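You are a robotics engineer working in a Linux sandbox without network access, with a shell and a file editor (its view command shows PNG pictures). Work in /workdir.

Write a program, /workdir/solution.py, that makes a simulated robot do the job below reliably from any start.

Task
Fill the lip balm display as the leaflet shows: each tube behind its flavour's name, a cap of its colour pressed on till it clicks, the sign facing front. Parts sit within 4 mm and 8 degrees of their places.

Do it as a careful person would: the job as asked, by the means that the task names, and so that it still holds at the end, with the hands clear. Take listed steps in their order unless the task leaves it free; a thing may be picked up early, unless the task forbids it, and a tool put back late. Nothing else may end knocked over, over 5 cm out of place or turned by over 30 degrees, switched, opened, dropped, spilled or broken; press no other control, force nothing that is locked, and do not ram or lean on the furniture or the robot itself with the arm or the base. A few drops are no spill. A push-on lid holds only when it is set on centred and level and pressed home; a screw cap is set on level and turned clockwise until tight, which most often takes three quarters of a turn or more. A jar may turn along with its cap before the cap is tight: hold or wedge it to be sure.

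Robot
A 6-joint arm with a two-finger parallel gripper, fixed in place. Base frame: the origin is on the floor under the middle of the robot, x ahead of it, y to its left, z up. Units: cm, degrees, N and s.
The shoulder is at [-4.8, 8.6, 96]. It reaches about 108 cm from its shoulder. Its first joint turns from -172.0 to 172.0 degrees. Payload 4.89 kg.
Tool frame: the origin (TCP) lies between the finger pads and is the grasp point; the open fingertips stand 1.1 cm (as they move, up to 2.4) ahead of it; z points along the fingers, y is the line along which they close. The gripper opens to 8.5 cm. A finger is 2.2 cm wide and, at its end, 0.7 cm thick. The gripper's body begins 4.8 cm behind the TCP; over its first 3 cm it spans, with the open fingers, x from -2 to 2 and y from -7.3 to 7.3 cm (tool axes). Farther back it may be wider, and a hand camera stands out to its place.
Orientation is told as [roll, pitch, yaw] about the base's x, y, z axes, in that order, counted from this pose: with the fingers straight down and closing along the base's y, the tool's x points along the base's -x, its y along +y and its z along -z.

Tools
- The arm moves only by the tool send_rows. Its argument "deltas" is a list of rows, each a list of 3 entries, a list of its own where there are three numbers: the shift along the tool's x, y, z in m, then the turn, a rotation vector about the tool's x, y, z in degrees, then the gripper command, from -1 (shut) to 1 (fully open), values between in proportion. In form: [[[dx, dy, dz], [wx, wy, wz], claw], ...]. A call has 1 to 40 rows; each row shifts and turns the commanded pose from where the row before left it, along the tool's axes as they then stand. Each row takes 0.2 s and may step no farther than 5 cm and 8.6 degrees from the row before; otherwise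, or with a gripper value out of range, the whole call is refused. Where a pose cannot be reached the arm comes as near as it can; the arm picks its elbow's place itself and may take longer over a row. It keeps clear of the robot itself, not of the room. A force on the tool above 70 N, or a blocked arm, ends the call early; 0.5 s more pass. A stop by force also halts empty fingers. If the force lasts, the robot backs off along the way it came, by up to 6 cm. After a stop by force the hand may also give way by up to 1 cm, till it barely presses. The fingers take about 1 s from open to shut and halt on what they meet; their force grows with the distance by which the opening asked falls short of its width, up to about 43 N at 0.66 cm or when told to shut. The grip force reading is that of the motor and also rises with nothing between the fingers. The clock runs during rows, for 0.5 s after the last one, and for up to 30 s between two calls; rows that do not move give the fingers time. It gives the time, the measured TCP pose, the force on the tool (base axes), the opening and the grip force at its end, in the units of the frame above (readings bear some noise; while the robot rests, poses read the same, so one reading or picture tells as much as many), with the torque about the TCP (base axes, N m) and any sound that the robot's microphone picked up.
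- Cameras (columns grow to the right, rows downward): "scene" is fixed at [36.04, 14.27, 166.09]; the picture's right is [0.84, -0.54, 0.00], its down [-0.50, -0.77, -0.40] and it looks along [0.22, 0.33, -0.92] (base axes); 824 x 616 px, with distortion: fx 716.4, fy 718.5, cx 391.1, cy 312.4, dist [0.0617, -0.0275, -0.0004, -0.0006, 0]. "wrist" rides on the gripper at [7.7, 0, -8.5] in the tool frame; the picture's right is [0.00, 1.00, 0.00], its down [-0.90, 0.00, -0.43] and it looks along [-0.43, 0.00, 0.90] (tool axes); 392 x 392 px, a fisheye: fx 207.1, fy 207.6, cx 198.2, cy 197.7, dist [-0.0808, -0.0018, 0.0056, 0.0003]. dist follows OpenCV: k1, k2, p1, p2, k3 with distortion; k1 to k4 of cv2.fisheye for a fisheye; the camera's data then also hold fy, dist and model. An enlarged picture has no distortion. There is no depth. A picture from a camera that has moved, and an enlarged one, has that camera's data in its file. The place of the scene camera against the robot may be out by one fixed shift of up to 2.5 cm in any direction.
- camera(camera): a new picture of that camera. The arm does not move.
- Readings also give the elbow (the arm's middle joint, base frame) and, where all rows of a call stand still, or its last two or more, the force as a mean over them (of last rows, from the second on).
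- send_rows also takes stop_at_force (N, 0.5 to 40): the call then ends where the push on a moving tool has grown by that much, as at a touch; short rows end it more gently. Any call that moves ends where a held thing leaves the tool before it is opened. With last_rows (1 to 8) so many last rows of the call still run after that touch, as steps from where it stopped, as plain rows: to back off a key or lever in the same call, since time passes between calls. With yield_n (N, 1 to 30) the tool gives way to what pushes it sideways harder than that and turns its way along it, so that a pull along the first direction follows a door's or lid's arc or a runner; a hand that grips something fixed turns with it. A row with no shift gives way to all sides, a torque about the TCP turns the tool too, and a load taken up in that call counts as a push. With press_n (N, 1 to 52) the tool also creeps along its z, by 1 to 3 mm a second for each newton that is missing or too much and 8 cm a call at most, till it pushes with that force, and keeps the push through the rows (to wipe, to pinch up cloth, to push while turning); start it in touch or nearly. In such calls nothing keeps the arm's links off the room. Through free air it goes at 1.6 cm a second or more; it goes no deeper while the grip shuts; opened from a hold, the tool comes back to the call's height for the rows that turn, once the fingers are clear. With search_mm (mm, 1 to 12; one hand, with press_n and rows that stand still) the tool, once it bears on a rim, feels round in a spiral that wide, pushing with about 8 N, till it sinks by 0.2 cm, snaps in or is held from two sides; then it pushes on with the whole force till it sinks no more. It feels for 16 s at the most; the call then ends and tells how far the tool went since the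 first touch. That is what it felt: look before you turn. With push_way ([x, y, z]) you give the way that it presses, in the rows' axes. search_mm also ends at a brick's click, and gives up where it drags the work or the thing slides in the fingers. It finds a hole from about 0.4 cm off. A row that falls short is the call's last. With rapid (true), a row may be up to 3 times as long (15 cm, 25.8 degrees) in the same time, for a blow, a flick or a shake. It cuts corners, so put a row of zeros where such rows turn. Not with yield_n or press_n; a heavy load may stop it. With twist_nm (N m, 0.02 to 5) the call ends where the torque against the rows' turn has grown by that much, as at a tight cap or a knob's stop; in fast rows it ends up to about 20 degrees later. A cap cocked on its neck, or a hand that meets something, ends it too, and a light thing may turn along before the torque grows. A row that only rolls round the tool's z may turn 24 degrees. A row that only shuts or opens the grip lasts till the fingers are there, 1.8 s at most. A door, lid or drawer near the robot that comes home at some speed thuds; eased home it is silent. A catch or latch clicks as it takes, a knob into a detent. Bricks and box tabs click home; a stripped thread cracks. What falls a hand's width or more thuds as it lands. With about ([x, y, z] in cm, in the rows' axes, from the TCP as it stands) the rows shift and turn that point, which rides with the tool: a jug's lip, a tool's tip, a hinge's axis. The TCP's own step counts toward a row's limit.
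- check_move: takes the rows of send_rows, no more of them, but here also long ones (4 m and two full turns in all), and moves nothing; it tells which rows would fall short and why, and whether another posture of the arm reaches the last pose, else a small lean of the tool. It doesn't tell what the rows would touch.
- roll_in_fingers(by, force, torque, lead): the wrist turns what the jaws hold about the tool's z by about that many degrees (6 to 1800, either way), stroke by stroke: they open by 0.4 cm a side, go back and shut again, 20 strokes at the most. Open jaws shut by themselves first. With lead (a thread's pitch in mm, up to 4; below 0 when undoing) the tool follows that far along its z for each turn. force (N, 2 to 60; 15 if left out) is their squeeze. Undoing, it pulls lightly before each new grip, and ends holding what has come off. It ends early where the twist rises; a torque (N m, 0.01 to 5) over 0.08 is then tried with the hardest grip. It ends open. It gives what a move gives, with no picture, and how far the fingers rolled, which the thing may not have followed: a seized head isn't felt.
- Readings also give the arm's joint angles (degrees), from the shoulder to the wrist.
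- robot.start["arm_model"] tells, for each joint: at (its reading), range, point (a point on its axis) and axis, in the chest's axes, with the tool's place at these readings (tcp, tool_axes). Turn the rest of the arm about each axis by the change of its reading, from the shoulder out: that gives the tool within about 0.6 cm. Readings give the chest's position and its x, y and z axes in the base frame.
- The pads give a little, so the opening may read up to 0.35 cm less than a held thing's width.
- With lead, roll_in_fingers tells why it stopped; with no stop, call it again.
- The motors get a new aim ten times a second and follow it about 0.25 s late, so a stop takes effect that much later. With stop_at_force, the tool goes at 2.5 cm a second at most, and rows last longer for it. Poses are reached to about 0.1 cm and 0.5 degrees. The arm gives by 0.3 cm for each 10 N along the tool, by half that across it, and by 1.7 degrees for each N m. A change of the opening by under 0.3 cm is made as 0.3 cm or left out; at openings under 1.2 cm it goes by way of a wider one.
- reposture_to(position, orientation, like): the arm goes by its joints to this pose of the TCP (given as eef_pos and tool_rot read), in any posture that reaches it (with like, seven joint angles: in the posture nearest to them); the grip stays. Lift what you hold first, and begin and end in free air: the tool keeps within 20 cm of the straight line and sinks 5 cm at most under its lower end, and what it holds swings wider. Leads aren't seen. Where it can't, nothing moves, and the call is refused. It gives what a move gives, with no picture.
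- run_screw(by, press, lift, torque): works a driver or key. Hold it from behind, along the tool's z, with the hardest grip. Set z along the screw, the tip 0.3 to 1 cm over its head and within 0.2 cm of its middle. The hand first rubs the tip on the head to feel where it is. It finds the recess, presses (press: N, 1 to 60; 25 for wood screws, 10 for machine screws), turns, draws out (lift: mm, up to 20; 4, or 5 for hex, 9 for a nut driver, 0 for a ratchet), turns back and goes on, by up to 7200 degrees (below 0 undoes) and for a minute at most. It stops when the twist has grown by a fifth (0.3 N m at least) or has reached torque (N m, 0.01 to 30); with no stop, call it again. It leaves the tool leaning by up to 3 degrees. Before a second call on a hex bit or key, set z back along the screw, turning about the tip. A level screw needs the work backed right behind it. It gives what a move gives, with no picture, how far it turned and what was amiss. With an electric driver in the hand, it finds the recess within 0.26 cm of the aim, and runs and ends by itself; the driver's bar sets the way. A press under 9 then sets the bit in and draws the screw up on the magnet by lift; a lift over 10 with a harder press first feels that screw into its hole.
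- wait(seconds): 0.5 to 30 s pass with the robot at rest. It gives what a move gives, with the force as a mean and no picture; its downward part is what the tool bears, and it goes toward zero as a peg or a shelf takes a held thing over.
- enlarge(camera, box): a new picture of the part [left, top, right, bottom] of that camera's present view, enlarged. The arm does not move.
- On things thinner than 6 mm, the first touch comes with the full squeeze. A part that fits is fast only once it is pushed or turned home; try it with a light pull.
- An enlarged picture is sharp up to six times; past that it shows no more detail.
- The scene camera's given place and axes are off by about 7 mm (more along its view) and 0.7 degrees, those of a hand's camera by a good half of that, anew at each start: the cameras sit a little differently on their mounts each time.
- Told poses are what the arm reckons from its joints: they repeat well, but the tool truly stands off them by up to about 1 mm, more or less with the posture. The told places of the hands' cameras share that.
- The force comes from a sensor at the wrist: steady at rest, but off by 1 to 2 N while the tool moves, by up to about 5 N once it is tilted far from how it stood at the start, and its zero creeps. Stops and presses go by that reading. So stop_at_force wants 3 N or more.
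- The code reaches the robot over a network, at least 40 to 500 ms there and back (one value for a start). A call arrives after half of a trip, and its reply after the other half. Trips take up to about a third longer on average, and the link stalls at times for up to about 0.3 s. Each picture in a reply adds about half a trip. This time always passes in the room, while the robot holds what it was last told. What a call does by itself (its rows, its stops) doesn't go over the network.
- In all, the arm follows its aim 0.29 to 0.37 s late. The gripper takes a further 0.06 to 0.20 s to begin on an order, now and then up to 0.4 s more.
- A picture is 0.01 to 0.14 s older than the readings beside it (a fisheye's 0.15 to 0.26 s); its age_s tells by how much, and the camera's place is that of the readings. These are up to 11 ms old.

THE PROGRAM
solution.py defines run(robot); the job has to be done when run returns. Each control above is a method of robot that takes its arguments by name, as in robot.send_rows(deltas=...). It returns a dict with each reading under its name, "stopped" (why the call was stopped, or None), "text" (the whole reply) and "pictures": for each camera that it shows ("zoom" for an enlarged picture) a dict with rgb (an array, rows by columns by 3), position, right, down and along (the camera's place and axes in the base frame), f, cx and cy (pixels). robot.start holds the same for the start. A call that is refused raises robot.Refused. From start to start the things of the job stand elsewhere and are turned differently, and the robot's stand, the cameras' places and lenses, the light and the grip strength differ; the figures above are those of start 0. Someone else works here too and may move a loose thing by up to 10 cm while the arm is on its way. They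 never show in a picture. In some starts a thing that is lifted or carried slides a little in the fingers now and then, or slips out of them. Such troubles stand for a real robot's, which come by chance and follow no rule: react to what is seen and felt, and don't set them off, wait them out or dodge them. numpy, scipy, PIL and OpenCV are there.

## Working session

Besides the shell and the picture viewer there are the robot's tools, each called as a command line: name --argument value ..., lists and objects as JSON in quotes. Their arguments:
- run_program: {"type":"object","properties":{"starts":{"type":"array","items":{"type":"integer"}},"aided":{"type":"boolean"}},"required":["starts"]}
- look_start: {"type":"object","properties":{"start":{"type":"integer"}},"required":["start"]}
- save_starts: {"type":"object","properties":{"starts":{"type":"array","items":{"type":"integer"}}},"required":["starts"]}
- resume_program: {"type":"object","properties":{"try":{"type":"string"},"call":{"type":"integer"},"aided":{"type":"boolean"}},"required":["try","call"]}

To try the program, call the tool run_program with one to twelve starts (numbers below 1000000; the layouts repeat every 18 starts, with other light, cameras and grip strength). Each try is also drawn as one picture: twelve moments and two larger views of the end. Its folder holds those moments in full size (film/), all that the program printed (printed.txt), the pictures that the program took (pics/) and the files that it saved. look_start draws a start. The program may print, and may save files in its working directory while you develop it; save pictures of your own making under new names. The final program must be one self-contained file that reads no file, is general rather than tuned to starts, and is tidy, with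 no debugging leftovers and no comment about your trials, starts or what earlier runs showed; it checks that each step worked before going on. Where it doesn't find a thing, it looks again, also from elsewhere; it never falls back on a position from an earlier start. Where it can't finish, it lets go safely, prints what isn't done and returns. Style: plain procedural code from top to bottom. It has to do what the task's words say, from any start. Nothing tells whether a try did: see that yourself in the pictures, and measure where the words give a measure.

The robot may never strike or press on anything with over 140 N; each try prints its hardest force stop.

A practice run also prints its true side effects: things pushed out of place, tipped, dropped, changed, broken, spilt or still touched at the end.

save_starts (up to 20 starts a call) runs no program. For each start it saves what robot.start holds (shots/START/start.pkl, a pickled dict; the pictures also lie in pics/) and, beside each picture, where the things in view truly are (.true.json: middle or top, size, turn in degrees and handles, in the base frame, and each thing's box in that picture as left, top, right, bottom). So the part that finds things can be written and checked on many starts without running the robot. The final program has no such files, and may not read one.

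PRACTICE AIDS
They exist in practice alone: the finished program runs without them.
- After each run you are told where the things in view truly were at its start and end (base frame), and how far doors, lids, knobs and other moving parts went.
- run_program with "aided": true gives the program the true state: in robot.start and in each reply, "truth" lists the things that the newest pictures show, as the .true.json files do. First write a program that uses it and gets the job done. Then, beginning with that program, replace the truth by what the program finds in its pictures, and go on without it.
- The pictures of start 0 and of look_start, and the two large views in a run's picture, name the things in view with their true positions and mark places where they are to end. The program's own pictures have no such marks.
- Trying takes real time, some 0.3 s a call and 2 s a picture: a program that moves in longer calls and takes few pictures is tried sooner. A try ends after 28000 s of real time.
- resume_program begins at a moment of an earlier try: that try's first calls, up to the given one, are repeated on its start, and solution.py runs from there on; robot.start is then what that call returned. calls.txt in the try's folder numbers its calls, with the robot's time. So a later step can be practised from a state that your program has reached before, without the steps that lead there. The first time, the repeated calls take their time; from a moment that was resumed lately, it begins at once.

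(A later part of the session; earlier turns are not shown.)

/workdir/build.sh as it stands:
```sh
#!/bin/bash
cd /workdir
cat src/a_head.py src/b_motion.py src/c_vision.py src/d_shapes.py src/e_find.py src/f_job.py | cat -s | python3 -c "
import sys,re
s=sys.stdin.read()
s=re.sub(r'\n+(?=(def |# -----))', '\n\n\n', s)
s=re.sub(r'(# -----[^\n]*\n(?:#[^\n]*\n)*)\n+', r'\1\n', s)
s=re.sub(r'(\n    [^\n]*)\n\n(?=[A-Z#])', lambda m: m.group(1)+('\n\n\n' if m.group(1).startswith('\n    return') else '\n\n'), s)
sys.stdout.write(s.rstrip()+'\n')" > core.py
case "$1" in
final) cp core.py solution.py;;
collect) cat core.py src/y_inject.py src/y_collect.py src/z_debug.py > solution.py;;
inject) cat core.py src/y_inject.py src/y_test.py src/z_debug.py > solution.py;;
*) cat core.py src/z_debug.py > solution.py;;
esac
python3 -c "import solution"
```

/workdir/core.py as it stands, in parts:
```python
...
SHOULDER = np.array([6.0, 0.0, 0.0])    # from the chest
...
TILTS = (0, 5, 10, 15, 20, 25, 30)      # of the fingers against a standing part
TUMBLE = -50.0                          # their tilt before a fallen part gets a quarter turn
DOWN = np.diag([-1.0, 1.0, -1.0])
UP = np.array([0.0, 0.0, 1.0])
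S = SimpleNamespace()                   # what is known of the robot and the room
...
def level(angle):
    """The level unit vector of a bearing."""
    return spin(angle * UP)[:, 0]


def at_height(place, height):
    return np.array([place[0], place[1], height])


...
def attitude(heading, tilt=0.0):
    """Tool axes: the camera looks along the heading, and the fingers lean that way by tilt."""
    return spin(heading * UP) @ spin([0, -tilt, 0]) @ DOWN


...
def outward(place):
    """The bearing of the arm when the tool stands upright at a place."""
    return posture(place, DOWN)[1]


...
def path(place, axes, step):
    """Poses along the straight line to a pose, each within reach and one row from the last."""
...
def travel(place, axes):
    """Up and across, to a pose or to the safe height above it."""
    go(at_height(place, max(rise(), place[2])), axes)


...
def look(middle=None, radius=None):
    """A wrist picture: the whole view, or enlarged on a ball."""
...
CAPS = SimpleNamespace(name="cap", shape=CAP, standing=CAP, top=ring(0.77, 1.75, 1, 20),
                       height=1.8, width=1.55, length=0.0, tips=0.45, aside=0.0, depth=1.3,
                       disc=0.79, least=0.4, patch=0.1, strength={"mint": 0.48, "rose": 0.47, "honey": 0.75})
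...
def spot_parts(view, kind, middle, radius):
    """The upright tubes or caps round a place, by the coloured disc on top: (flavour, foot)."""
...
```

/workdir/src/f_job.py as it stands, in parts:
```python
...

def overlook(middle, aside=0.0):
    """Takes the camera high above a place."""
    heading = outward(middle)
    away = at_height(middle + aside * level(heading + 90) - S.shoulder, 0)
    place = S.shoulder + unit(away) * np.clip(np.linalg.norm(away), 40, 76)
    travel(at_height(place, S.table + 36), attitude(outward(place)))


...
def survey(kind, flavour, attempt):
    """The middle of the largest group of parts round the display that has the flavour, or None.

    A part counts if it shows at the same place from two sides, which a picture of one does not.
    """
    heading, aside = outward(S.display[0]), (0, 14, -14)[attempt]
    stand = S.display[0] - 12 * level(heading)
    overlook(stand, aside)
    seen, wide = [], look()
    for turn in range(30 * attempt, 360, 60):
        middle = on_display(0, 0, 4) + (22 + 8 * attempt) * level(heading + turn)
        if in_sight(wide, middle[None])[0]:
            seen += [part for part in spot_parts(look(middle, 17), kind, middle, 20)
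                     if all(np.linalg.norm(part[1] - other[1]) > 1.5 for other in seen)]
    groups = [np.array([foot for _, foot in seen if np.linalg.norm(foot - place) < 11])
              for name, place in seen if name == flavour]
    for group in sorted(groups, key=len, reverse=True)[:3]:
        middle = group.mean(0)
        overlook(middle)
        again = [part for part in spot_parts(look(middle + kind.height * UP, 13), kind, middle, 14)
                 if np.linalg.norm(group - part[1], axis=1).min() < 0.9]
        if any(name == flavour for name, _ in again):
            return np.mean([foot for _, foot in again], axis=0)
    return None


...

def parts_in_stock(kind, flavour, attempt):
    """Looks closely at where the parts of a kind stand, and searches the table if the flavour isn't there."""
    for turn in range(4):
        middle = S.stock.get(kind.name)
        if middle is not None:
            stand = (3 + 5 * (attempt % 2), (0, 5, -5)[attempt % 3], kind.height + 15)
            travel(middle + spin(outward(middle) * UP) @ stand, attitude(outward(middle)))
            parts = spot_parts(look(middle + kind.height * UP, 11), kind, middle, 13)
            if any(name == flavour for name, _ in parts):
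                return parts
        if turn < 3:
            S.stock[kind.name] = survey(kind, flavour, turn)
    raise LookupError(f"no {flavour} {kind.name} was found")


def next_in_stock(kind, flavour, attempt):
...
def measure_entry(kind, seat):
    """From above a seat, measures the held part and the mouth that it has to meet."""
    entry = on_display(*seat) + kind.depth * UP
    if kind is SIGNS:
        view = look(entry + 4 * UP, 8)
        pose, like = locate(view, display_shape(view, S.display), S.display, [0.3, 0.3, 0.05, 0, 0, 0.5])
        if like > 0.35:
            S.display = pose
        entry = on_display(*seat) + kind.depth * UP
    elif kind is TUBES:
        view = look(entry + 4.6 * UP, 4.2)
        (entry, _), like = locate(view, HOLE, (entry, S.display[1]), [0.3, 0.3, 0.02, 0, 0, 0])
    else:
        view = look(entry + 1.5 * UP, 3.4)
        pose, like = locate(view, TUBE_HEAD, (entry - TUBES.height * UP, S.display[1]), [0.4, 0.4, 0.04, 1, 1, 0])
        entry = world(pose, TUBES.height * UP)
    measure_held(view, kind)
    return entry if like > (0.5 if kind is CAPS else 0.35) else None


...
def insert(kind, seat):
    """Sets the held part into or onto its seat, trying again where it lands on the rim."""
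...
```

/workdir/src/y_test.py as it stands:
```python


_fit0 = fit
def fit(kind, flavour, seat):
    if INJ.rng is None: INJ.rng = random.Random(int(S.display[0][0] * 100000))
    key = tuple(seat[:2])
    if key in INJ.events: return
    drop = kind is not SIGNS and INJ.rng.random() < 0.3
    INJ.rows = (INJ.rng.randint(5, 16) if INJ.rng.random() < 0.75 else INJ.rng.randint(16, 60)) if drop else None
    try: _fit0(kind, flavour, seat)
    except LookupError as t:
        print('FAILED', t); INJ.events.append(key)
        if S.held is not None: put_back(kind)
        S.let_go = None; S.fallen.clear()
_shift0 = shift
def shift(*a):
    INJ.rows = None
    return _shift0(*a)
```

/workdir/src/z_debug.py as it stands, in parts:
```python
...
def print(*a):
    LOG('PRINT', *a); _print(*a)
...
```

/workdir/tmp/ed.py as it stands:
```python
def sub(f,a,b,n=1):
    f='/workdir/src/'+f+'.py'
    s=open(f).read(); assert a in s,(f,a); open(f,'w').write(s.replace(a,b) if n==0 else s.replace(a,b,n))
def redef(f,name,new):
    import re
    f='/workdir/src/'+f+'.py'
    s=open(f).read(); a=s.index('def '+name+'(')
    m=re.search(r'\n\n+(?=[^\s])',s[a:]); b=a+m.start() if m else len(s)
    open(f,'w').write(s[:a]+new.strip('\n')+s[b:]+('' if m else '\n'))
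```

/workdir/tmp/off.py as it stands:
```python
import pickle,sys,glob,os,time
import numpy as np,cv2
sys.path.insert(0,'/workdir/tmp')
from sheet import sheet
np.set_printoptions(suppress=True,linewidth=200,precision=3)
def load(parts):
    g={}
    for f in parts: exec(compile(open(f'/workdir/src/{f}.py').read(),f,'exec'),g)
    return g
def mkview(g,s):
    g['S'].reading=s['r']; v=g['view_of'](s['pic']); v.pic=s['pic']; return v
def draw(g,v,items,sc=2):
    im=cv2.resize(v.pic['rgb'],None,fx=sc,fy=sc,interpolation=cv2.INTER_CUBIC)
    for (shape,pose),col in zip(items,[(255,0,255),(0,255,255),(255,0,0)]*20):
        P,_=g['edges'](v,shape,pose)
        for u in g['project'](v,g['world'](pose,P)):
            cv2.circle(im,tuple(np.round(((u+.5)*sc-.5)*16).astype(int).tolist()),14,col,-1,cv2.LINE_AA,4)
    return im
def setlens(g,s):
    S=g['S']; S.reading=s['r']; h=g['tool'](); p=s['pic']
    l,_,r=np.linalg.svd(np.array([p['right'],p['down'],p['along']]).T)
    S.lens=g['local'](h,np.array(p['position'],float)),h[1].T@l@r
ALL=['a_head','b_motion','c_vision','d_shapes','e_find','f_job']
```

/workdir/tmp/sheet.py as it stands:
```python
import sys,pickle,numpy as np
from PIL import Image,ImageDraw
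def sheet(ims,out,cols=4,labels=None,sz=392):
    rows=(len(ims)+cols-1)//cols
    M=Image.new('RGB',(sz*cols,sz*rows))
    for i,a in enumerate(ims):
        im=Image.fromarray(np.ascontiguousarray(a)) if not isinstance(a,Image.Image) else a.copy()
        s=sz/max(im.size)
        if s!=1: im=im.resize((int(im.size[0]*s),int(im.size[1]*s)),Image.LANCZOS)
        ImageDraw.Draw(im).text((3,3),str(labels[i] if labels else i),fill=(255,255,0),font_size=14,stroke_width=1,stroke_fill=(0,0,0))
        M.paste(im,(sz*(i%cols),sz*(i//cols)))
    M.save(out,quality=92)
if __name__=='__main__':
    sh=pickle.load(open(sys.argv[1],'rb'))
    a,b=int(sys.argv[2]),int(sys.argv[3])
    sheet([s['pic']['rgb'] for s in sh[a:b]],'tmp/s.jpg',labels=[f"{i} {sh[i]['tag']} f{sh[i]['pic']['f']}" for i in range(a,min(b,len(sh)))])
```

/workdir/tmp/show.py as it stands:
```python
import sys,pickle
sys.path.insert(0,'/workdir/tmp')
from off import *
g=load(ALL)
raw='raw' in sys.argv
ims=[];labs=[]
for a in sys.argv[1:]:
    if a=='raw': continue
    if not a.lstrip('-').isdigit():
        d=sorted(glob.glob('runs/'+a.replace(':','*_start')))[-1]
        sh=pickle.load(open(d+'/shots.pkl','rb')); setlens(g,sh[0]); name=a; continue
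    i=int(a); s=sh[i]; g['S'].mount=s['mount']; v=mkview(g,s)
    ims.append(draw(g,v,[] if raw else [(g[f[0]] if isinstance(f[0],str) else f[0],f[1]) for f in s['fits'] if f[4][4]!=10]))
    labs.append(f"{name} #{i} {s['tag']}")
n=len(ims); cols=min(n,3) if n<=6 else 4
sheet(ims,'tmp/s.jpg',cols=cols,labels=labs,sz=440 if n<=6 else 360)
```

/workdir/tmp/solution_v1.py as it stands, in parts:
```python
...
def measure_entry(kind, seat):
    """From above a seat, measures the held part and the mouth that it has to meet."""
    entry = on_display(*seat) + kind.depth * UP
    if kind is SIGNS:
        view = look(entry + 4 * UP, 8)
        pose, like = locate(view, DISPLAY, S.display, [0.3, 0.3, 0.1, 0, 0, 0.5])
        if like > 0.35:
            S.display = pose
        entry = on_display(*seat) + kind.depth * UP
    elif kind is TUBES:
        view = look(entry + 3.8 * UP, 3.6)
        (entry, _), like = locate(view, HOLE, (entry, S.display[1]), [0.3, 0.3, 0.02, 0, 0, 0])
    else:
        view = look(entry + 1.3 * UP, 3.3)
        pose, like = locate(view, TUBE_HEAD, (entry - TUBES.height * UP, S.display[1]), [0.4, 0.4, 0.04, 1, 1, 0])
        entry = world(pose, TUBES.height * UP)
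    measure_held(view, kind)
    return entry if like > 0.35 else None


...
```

View /workdir/tmp/s.jpg

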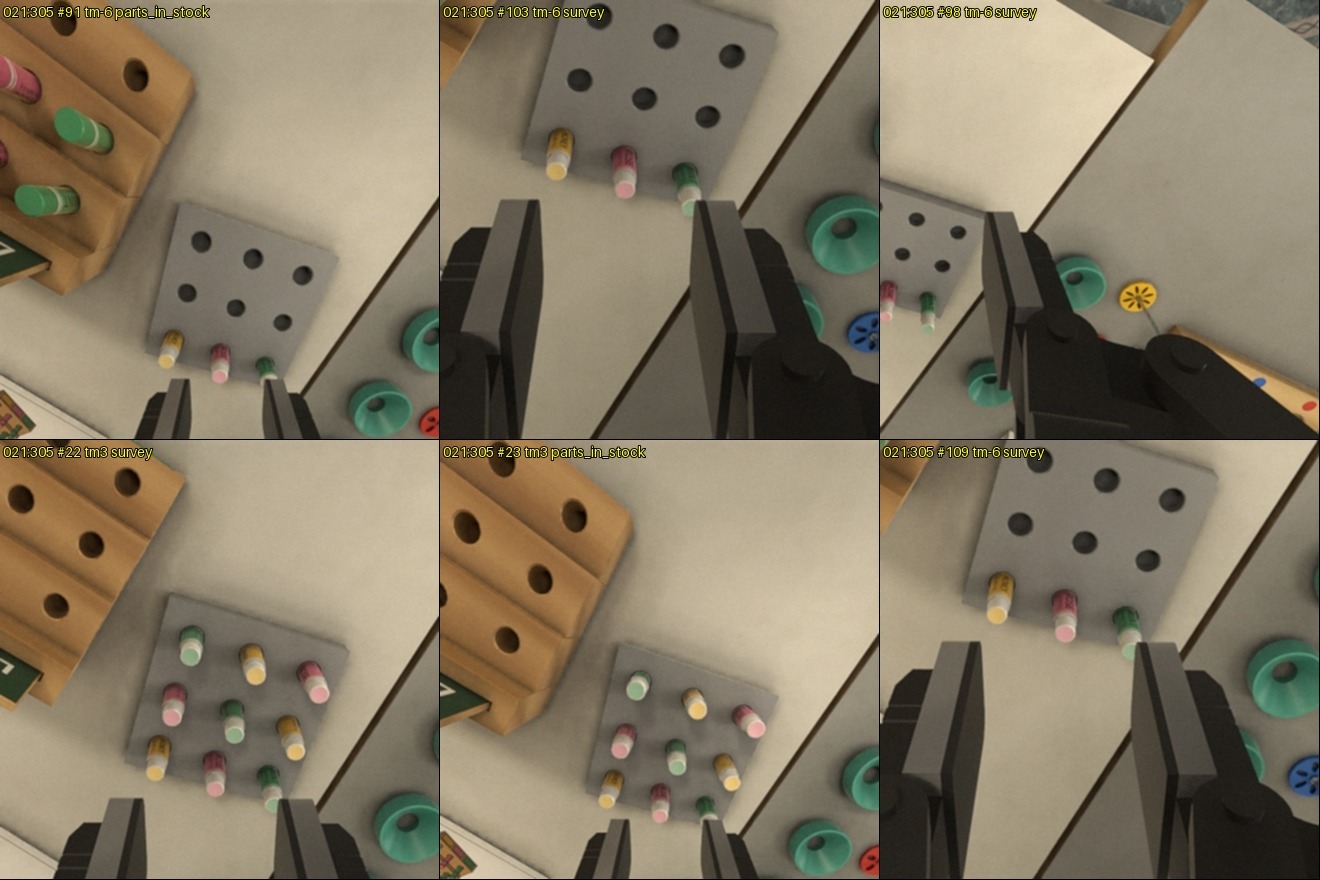

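```bash
cd /workdir && cat > tmp/q1.py <<'E'
import sys
sys.path.insert(0,'/workdir/tmp')
from off import *
g=load(ALL); globals().update({k:v for k,v in g.items() if not k.startswith('__')})
for d in sorted(glob.glob('runs/021*')):
    sh=pickle.load(open(d+'/shots.pkl','rb')); setlens(g,sh[0])
    S.shoulder=np.array(sh[0]['r']['chest position'])+SHOULDER
    s=[s for s in sh if 'parts_in_stock' in s['tag']][0]
    S.mount=s['mount']; v=mkview(g,s)
    print(d[14:],S.lens[0].round(1),S.lens[1][:,2].round(2),v.hand[0],v.hand[1][:,2].round(2),S.shoulder, round(outward(v.hand[0])))
E
python3 tmp/q1.py; grep -n "sd7" -A22 runs/021_start302/log.txt | cut -c1-200 | head -40; grep -n "== cr3" -A40 runs/021_start302/log.txt | cut -c1-200;  grep -n "== cr-6" -A30 runs/021_start300/log.txt | cut -c1-200
```

```text
300 [ 7.8 -0.  -8.4] [-0.43  0.    0.9 ] [59.29 62.08 95.62] [ 0.01 -0.   -1.  ] [ 6.   -0.01 95.99] 40
301 [ 7.7  0.1 -8.4] [-0.43 -0.    0.9 ] [55.87 62.93 95.63] [-0.01 -0.   -1.  ] [ 6.    0.01 96.  ] 42
302 [ 7.8 -0.  -8.4] [-0.43 -0.    0.9 ] [62.41 56.65 95.59] [-0.   -0.01 -1.  ] [ 6.  0. 96.] 35
303 [ 7.6  0.1 -8.4] [-0.43 -0.    0.9 ] [66.8  63.25 95.63] [ 0.  0. -1.] [ 5.99 -0.01 96.03] 37
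304 [ 7.7  0.1 -8.4] [-0.43  0.    0.9 ] [45.   45.24 95.67] [ 0.  0. -1.] [ 5.98  0.01 96.  ] 36
305 [ 7.7  0.1 -8.4] [-0.43  0.    0.9 ] [74.64 48.47 95.64] [-0.  0. -1.] [ 5.99  0.01 96.02] 26
306 [ 7.7 -0.1 -8.4] [-0.43 -0.    0.9 ] [63.56 63.27 95.48] [-0. -0. -1.] [ 6.    0.01 96.02] 39
307 [ 7.8 -0.1 -8.4] [-0.43 -0.    0.9 ] [66.97 54.61 95.62] [ 0.  0. -1.] [ 6.02 -0.01 96.01] 32
308 [ 7.8  0.1 -8.4] [-0.43 -0.    0.9 ] [72.8  57.16 95.73] [ 0.01  0.   -1.  ] [ 5.99  0.01 96.  ] 32
309 [ 7.7  0.  -8.4] [-0.43 -0.    0.9 ] [46.2  48.74 95.41] [-0. -0. -1.] [ 5.98 -0.01 96.  ] 38
310 [ 7.6 -0.1 -8.4] [-0.43  0.    0.9 ] [69.02 68.22 95.67] [ 0.14  0.12 -0.98] [ 6.    0.   96.02] 39
311 [ 7.6 -0.1 -8.4] [-0.43  0.    0.9 ] [67.15 63.02 95.58] [-0. -0. -1.] [ 6.    0.   95.98] 37
9:33 == sd7
10-40   #10 find_sign SIGN_IN_REST like 0.61 at [80.17, 15.31, 74.37] d [0.02, -0.4, -0.16] rot [0.0, 0.0, -1.0]
11-46   #11 pick_sign SIGN like 0.81 at [80.17, 15.34, 74.31] d [0.03, 0.01, -0.06] rot [0.0, 0.0, -0.1]
12-56   #12 pick_sign SIGN like 0.78 at [80.05, 15.21, 74.43] d [0.16, -0.07, 0.12] rot [0.0, 0.0, 0.0]
13-58   settle [-0.02, -0.02, -0.01] [0.22, 0.03, -0.06] stretch 66.91
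14-62   sink 4.87 8 False z 80.88 foot  F [-0.8, 0.1, -0.1] open 2.81 
15-67   took [80.05, 15.21, 74.43] head -109.04 tilt 0 open 0.6 22.7
16-76   #13 locate_display ? like 0.65 at [76.91, 34.73, 73.96] d [0.08, -0.03, -0.07] rot [0.0, 0.0, 0.1]
17-80   #14 measure_entry ? like 0.64 at [76.92, 34.68, 74.01] d [-0.04, -0.01, 0.06] rot [0.0, 0.0, -0.0]
18-80   #14 measure_held SIGN_HELD like 0.25 at [70.41, 35.97, 85.81] d [-0.11, 0.0, -0.01] rot [-0.0, -0.3, -0.0]
19-80   held [-0.73, -0.01, 8.08] [-0.1, 9.7, -0.1] []
20-80   entry ([70.45, 36.0, 82.51], [0.0, 0.0, 1.6]) []
21-88   settle [-0.02, 0.01, 0.03] [-0.26, -0.16, 0.02] stretch 61.28
22-93   sink 2.3 4 True z 89.03 foot [70.45, 36.04, 81.19] F [0.2, -0.2, -0.7] open 0.6 
23-96   sink 1.6 9 True z 89.03 foot [70.48, 36.01, 81.19] F [-0.5, -0.7, 0.3] open 0.6 
24-103   #15 locate_display ? like 0.67 at [76.89, 34.66, 73.94] d [-0.03, 0.03, -0.08] rot [0.0, 0.0, 0.1]
25-103   #16 stands_at SIGN like 0.75 at [70.2, 36.14, 80.86] d [0.12, 0.25, 0.03] rot [1.6, -0.4, 0.0]
26-103   secure True 
27-103   -> None
28-103 == tm3
29-112   #18 parts 
30-112   #19 parts m(66,58) r(64,53)
31-112   #20 parts m(60,55) m(54,52) m(66,58) r(58,51) r(64,53) r(57,61) h(56,57) h(63,49) h(62,59)
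107:374 == cr3
108-380   #53 parts m(59,18) m(63,15) r(55,14) r(63,11) r(63,19) h(54,18) h(59,14) h(59,10)
109-390   #54 pick_round CAP like 0.6 at [54.87, 13.9, 74.39] d [0.1, -0.09, -0.08] rot [0.0, 0.0, 0.0]
110-394   settle [-0.01, -0.05, -0.02] [0.07, 0.08, -0.02] stretch 40.04
111-397   sink 3.62 8 False z 77.18 foot  F [-0.1, -0.3, 0.3] open 2.76 snap
112-403   took [54.87, 13.9, 74.39] head 318.62 tilt 0 open 1.59 23.5
113-408   #55 locate_display ? like 0.58 at [77.01, 34.64, 73.9] d [0.0, -0.04, -0.09] rot [0.0, 0.0, -0.1]
114-412   #56 measure_entry TUBE_HEAD like 0.45 at [74.4, 35.17, 77.76] d [-0.0, -0.24, 0.06] rot [-1.8, -0.2, 0.0]
115-412   #56 measure_held CAP like 0.67 at [74.24, 35.3, 87.14] d [0.07, 0.0, -0.05] rot [0.0, 0.4, -0.0]
116-412   held [-0.07, 0.0, 2.84] [0.0, 0.3, -0.0] []
117-412   entry None 
118-416   #57 locate_display ? like 0.55 at [77.02, 34.62, 73.92] d [-0.02, -0.01, 0.02] rot [0.0, 0.0, 0.1]
119-420   #58 measure_entry TUBE_HEAD like 0.48 at [74.16, 35.18, 77.74] d [-0.02, 0.02, 0.02] rot [0.3, 0.1, -0.0]
120-420   #58 measure_held CAP like 0.67 at [74.12, 35.27, 87.2] d [0.01, 0.0, -0.02] rot [0.0, 0.3, 0.0]
121-420   held [-0.08, 0.0, 2.86] [0.0, 0.6, -0.0] []
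122-420   entry None 
123-425   #59 locate_display ? like 0.56 at [77.03, 34.61, 73.93] d [-0.01, -0.01, 0.02] rot [0.0, 0.0, -0.0]
124-428   #60 measure_entry TUBE_HEAD like 0.48 at [74.16, 35.19, 77.79] d [0.01, 0.02, 0.06] rot [0.2, 0.1, 0.0]
125-428   #60 measure_held CAP like 0.67 at [74.18, 35.31, 87.22] d [-0.0, 0.0, -0.0] rot [0.0, 0.0, 0.0]
126-428   held [-0.08, 0.01, 2.86] [0.0, 0.6, -0.0] []
127-428   entry None 
128-433   #61 locate_display ? like 0.55 at [77.0, 34.63, 74.0] d [0.02, 0.03, 0.07] rot [0.0, 0.0, 0.1]
129-436   #62 measure_entry TUBE_HEAD like 0.5 at [74.12, 35.19, 77.86] d [-0.02, 0.03, 0.06] rot [0.1, 0.1, 0.0]
130-436   #62 measure_held CAP like 0.66 at [74.19, 35.31, 87.23] d [0.02, -0.0, -0.03] rot [-0.0, 0.0, 0.0]
131-436   held [-0.1, 0.0, 2.9] [0.0, 0.6, -0.0] []
132-436   entry ([74.14, 35.2, 84.06], [-0.0, 0.02, 1.36]) 
133-452   settle [0.01, -0.05, 0.02] [0.07, -0.14, -0.09] stretch 66.95
134-454   sink 2.0 4 True z 86.83 foot [74.08, 35.18, 83.94] F [-0.2, 1.1, 0.6] open 1.59 
135-459   #63 measure_entry TUBE_HEAD like 0.47 at [74.16, 35.19, 77.82] d [-0.01, -0.0, 0.02] rot [0.1, 0.1, -0.0]
136-459   #63 measure_held CAP like 0.64 at [74.14, 35.23, 87.37] d [-0.01, -0.0, 0.03] rot [-0.0, -0.2, 0.0]
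137-459   held [-0.09, 0.0, 2.87] [0.0, 0.3, -0.0] []
138-459   entry None 
139-464   #64 locate_display ? like 0.55 at [77.01, 34.63, 73.89] d [0.01, -0.01, -0.11] rot [0.0, 0.0, -0.1]
140-467   #65 measure_entry TUBE_HEAD like 0.48 at [74.15, 35.16, 77.78] d [-0.06, 0.01, 0.08] rot [0.3, 0.1, 0.0]
141-467   #65 measure_held CAP like 0.67 at [74.13, 35.19, 87.29] d [-0.01, 0.0, 0.02] rot [0.0, 0.0, -0.0]
142-467   held [-0.08, 0.01, 2.85] [0.0, 0.4, -0.0] []
143-467   entry None 
144-472   #66 locate_display ? like 0.53 at [77.03, 34.61, 73.89] d [-0.02, -0.03, -0.01] rot [0.0, 0.0, 0.0]
145-476   #67 measure_entry TUBE_HEAD like 0.5 at [74.16, 35.17, 77.74] d [-0.02, 0.03, 0.06] rot [0.3, 0.1, 0.0]
146-476   #67 measure_held CAP like 0.68 at [74.14, 35.2, 87.25] d [0.0, -0.0, -0.01] rot [0.0, 0.0, -0.0]
147-476   held [-0.08, 0.0, 2.86] [0.0, 0.4, -0.0] []
306:1065 == cr-6
307-1072   #115 parts r(51,30) h(46,26)
308-1081   #116 pick_round CAP like 0.77 at [50.9, 30.46, 74.31] d [0.12, -0.01, -0.13] rot [0.0, 0.0, 0.0]
309-1085   settle [-0.03, 0.03, -0.01] [0.32, -0.01, 0.24] stretch 43.52
310-1088   sink 3.67 8 False z 77.08 foot  F [0.0, -0.3, 0.6] open 2.76 snap
311-1094   took [50.9, 30.46, 74.31] head 17.26 tilt 0 open 1.52 35.8
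312-1098   #117 locate_display ? like 0.57 at [61.93, 44.19, 74.1] d [0.0, -0.06, 0.1] rot [0.0, 0.0, -0.2]
313-1103   #118 measure_entry TUBE_HEAD like 0.7 at [56.05, 43.98, 75.58] d [-0.01, 0.02, 0.08] rot [0.2, 0.1, -0.0]
314-1103   #118 measure_held CAP like 0.43 at [56.16, 44.01, 84.97] d [0.03, 0.0, -0.05] rot [0.0, 0.3, -0.0]
315-1103   held [-0.04, 0.0, 2.84] [0.3, 0.4, 0.2] []
316-1103   entry ([56.03, 43.97, 81.78], [0.0, -0.0, 1.38]) 
317-1114   settle [-0.0, -0.02, 0.01] [-0.0, 0.01, 0.06] stretch 56.53
318-1117   sink 2.0 4 True z 84.32 foot [56.06, 43.97, 81.48] F [0.1, 0.1, 1.5] open 1.52 
319-1122   #119 measure_entry TUBE_HEAD like 0.7 at [56.1, 44.05, 75.44] d [-0.07, 0.06, -0.06] rot [0.1, -0.0, -0.0]
320-1122   #119 measure_held CAP like 0.45 at [56.06, 43.98, 85.04] d [0.03, -0.0, -0.05] rot [0.0, 0.3, -0.0]
321-1122   held [-0.06, -0.0, 2.89] [0.3, 0.7, 0.2] []
322-1122   entry ([56.09, 44.05, 81.64], [-0.07, 0.05, 1.24]) 
323-1131   settle [0.03, -0.02, 0.01] [-0.02, -0.15, -0.14] stretch 56.44
324-1136   sink 2.0 4 True z 83.12 foot [56.17, 44.05, 80.23] F [-0.2, -0.1, 1.6] open 1.52 
325-1140   sink 1.6 26 True z 82.99 foot [56.25, 44.09, 80.1] F [0.3, 0.1, 2.7] open 1.52 snap
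326-1144   #120 stands_at CAP like 0.66 at [56.14, 44.05, 80.34] d [-0.07, 0.11, -0.06] rot [0.4, 0.1, 0.0]
327-1144   secure True snap
328-1144   -> None
329-1144 == ch-6
330-1151   #121 parts h(46,26)
331-1160   #122 pick_round CAP like 0.83 at [46.63, 26.45, 74.28] d [0.18, 0.05, -0.16] rot [0.0, 0.0, 0.0]
332-1162   settle [-0.04, -0.01, -0.06] [0.01, 0.32, 0.21] stretch 37.69
333-1165   sink 3.65 8 False z 77.08 foot  F [0.0, -0.1, 0.9] open 2.79 snap
334-1171   took [46.63, 26.45, 74.28] head 17.09 tilt 0 open 1.52 36.1
335-1175   #123 locate_display ? like 0.55 at [61.96, 44.22, 74.03] d [-0.03, 0.03, -0.06] rot [0.0, 0.0, 0.0]
336-1180   #124 measure_entry TUBE_HEAD like 0.73 at [56.27, 38.99, 75.46] d [0.02, 0.02, 0.02] rot [0.0, 0.0, -0.0]
```

```bash
cd /workdir && python3 tmp/show.py 021:302 56 58 14 021:304 14 115 021:308 123; sed -n 147,160p runs/021_start302/log.txt | cut -c1-200
```

```text
476   held [-0.08, 0.0, 2.86] [0.0, 0.4, -0.0] []
476   entry ([74.19, 35.17, 83.94], [-0.02, 0.0, 1.36]) 
484   settle [-0.01, 0.01, -0.01] [-0.1, 0.03, -0.1] stretch 67.21
488   sink 2.0 4 True z 85.61 foot [74.35, 35.14, 82.75] F [-0.4, 0.7, 1.1] open 1.59 
493   sink 1.6 26 False z 84.86 foot [74.48, 35.17, 82.0] F [-1.8, 0.1, 16.5] open 1.59 snap
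497   #68 stands_at CAP like 0.47 at [74.13, 35.22, 82.69] d [0.02, 0.07, 0.11] rot [0.1, -0.0, -0.0]
497   secure True snap
497   -> None
497 == ch3
504   #69 parts m(59,18) m(63,15) r(63,11) r(63,19) h(54,18) h(59,14) h(59,10)
513   #70 pick_round CAP like 0.69 at [54.52, 18.12, 74.47] d [0.07, 0.04, -0.01] rot [0.0, 0.0, 0.0]
517   settle [-0.03, 0.0, 0.02] [-0.01, 0.1, -0.12] stretch 41.04
520   sink 3.58 8 False z 77.25 foot  F [-0.6, 0.2, -0.2] open 2.76 snap
526   took [54.52, 18.12, 74.47] head 363.52 tilt 0 open 1.59 24.2
```

View /workdir/tmp/s.jpg

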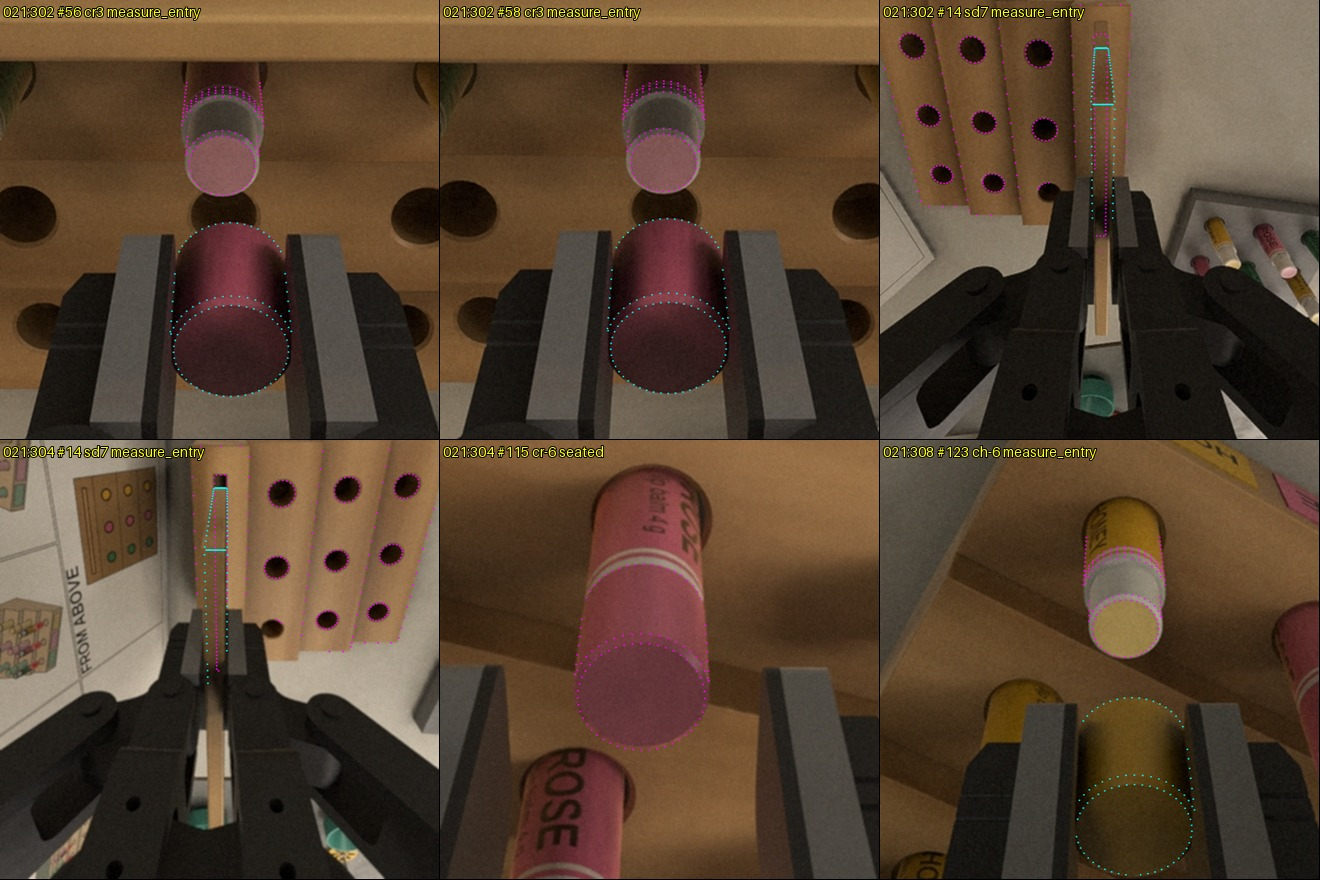

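```bash
cd /workdir && python3 - <<'E'
import sys; sys.path.insert(0,'tmp')
from ed import *
sub('f_job','''def overlook(middle, aside=0.0):
    """Takes the camera high above a place."""''','''def overlook(middle, aside=0.0, turn=0.0):
    """Takes the camera high above a place, or to one side of it."""''')
sub('f_job','''    travel(at_height(place, S.table + 36), attitude(outward(place)))''','''    travel(at_height(place, S.table + 36), attitude(outward(place) + turn))''')
sub('f_job','''        overlook(middle)
        again = [part for part in spot_parts(look(middle + kind.height * UP, 13), kind, middle, 14)
                 if np.linalg.norm(group - part[1], axis=1).min() < 0.9]
        if any(name == flavour for name, _ in again):
            return np.mean([foot for _, foot in again], axis=0)
''','''        overlook(middle, turn=SIDES[attempt])
        again = spot_parts(look(middle + kind.height * UP, 13), kind, middle, 14)
        if any(name == flavour and np.linalg.norm(group - foot, axis=1).min() < 0.9 for name, foot in again):
            return np.mean([foot for _, foot in again if np.linalg.norm(group - foot, axis=1).min() < 11], axis=0)
''')
redef('f_job','parts_in_stock','''
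def parts_in_stock(kind, flavour, attempt):
    """Looks closely at where the parts of a kind stand, and searches the table if the flavour isn't there."""
    for searches in range(4):
        middle = S.stock.get(kind.name)
        for turn in np.roll(SIDES, attempt) if middle is not None else ():
            heading = outward(middle) + turn
            travel(middle + 4 * level(heading) + (kind.height + 15) * UP, attitude(heading))
            parts = spot_parts(look(middle + kind.height * UP, 11), kind, middle, 13)
            if any(name == flavour for name, _ in parts):
                return parts
        if searches < 3:
            S.stock[kind.name] = survey(kind, flavour, searches)
    raise LookupError(f"no {flavour} {kind.name} was found")
''')
sub('a_head','''TUMBLE = ''','''SIDES = (0, 70, -70)                    # turns of the hand, for seeing past the fingers
TUMBLE = ''')
sub('f_job','return entry if like > (0.5 if kind is CAPS else 0.35) else None','return entry if like > 0.35 else None')
E
grep -n "def survey" -A26 src/f_job.py; cat tmp/rec.py; grep -h "measure_entry TUBE_HEAD" runs/0[12]*/log.txt | awk '{print $6}' | sort | uniq -c | head -40 | tr '\n' ';'
```

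```text
158:def survey(kind, flavour, attempt):
159-    """The middle of the largest group of parts round the display that has the flavour, or None.
160-
161-    A part counts if it shows at the same place from two sides, which a picture of one does not.
162-    """
163-    heading, aside = outward(S.display[0]), (0, 14, -14)[attempt]
164-    stand = S.display[0] - 12 * level(heading)
165-    overlook(stand, aside)
166-    seen, wide = [], look()
167-    for turn in range(30 * attempt, 360, 60):
168-        middle = on_display(0, 0, 4) + (22 + 8 * attempt) * level(heading + turn)
169-        if in_sight(wide, middle[None])[0]:
170-            seen += [part for part in spot_parts(look(middle, 17), kind, middle, 20)
171-                     if all(np.linalg.norm(part[1] - other[1]) > 1.5 for other in seen)]
172-    groups = [np.array([foot for _, foot in seen if np.linalg.norm(foot - place) < 11])
173-              for name, place in seen if name == flavour]
174-    for group in sorted(groups, key=len, reverse=True)[:3]:
175-        middle = group.mean(0)
176-        overlook(middle, turn=SIDES[attempt])
177-        again = spot_parts(look(middle + kind.height * UP, 13), kind, middle, 14)
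178-        if any(name == flavour and np.linalg.norm(group - foot, axis=1).min() < 0.9 for name, foot in again):
179-            return np.mean([foot for _, foot in again if np.linalg.norm(group - foot, axis=1).min() < 11], axis=0)
180-    return None
181-
182-
183-# ---------------------------------------------------------------- planning a grasp
184-
import sys,glob,re
for d in sorted(glob.glob(f'runs/{sys.argv[1]}*')):
    print('#####',d[5:]); step=''; on=False; none=0; last=[]
    for l in open(d+'/log.txt'):
        if '==' in l: step=l.split('== ')[1].strip(); on=False; last=[]
        if 'DROP' in l or ('!!send' in l and 'left the tool' in l): on=True; print(step,l.split('foot')[-1].strip()[:60]); continue
        if (on or 'PRINT' in l) and re.search(r'examine|plan|secure|STOOD|PRINT|capped|pressed|shifted',l) and 'left the tool' not in l:
            l=re.sub(r'^\d+ +','',l.rstrip()).replace(', ',',').replace(' lip balm','').replace('PRINT ','').replace('Trying again: ','!')
            if 'secure True' in l: print('   OK'); continue
            if 'secure False' in l or 'capped False' in l or l.strip()=='pressed': continue
            if '-> None' in l:
                if not re.search(r",(?!0,)\d+,-?[\d.]+\)",l): none+=1; continue
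            l=re.sub(r'examine \[[^\]]*\] -> ','',l); l=re.sub(r'shifted .* to','shift',l); l=re.sub(r'the force on the tool changed.*','force',l)
            key=re.sub(r'#\d+|\.\d+','',l)
            if key in last[-6:]: last.append(key); continue
            last.append(key)
            print('   ',f'({none}x none)' if none else '',l[:120]); none=0
      1 0.11;     30 0.12;     35 0.13;      5 0.14;      1 0.16;      2 0.45;      1 0.47;      4 0.48;      3 0.5;      1 0.51;      3 0.52;      2 0.53;      1 0.54;      1 0.55;      1 0.56;      2 0.57;      5 0.58;      2 0.59;      3 0.6;      8 0.61;      6 0.62;      5 0.63;      7 0.64;     10 0.65;     17 0.66;     16 0.67;     20 0.68;     12 0.69;     19 0.7;     24 0.71;     24 0.72;     24 0.73;     34 0.74;     25 0.75;     37 0.76;     42 0.77;     38 0.78;     22 0.79;     28 0.8;     17 0.81;
```

```bash
cd /workdir && ./build.sh
```

```text
(no output)
```

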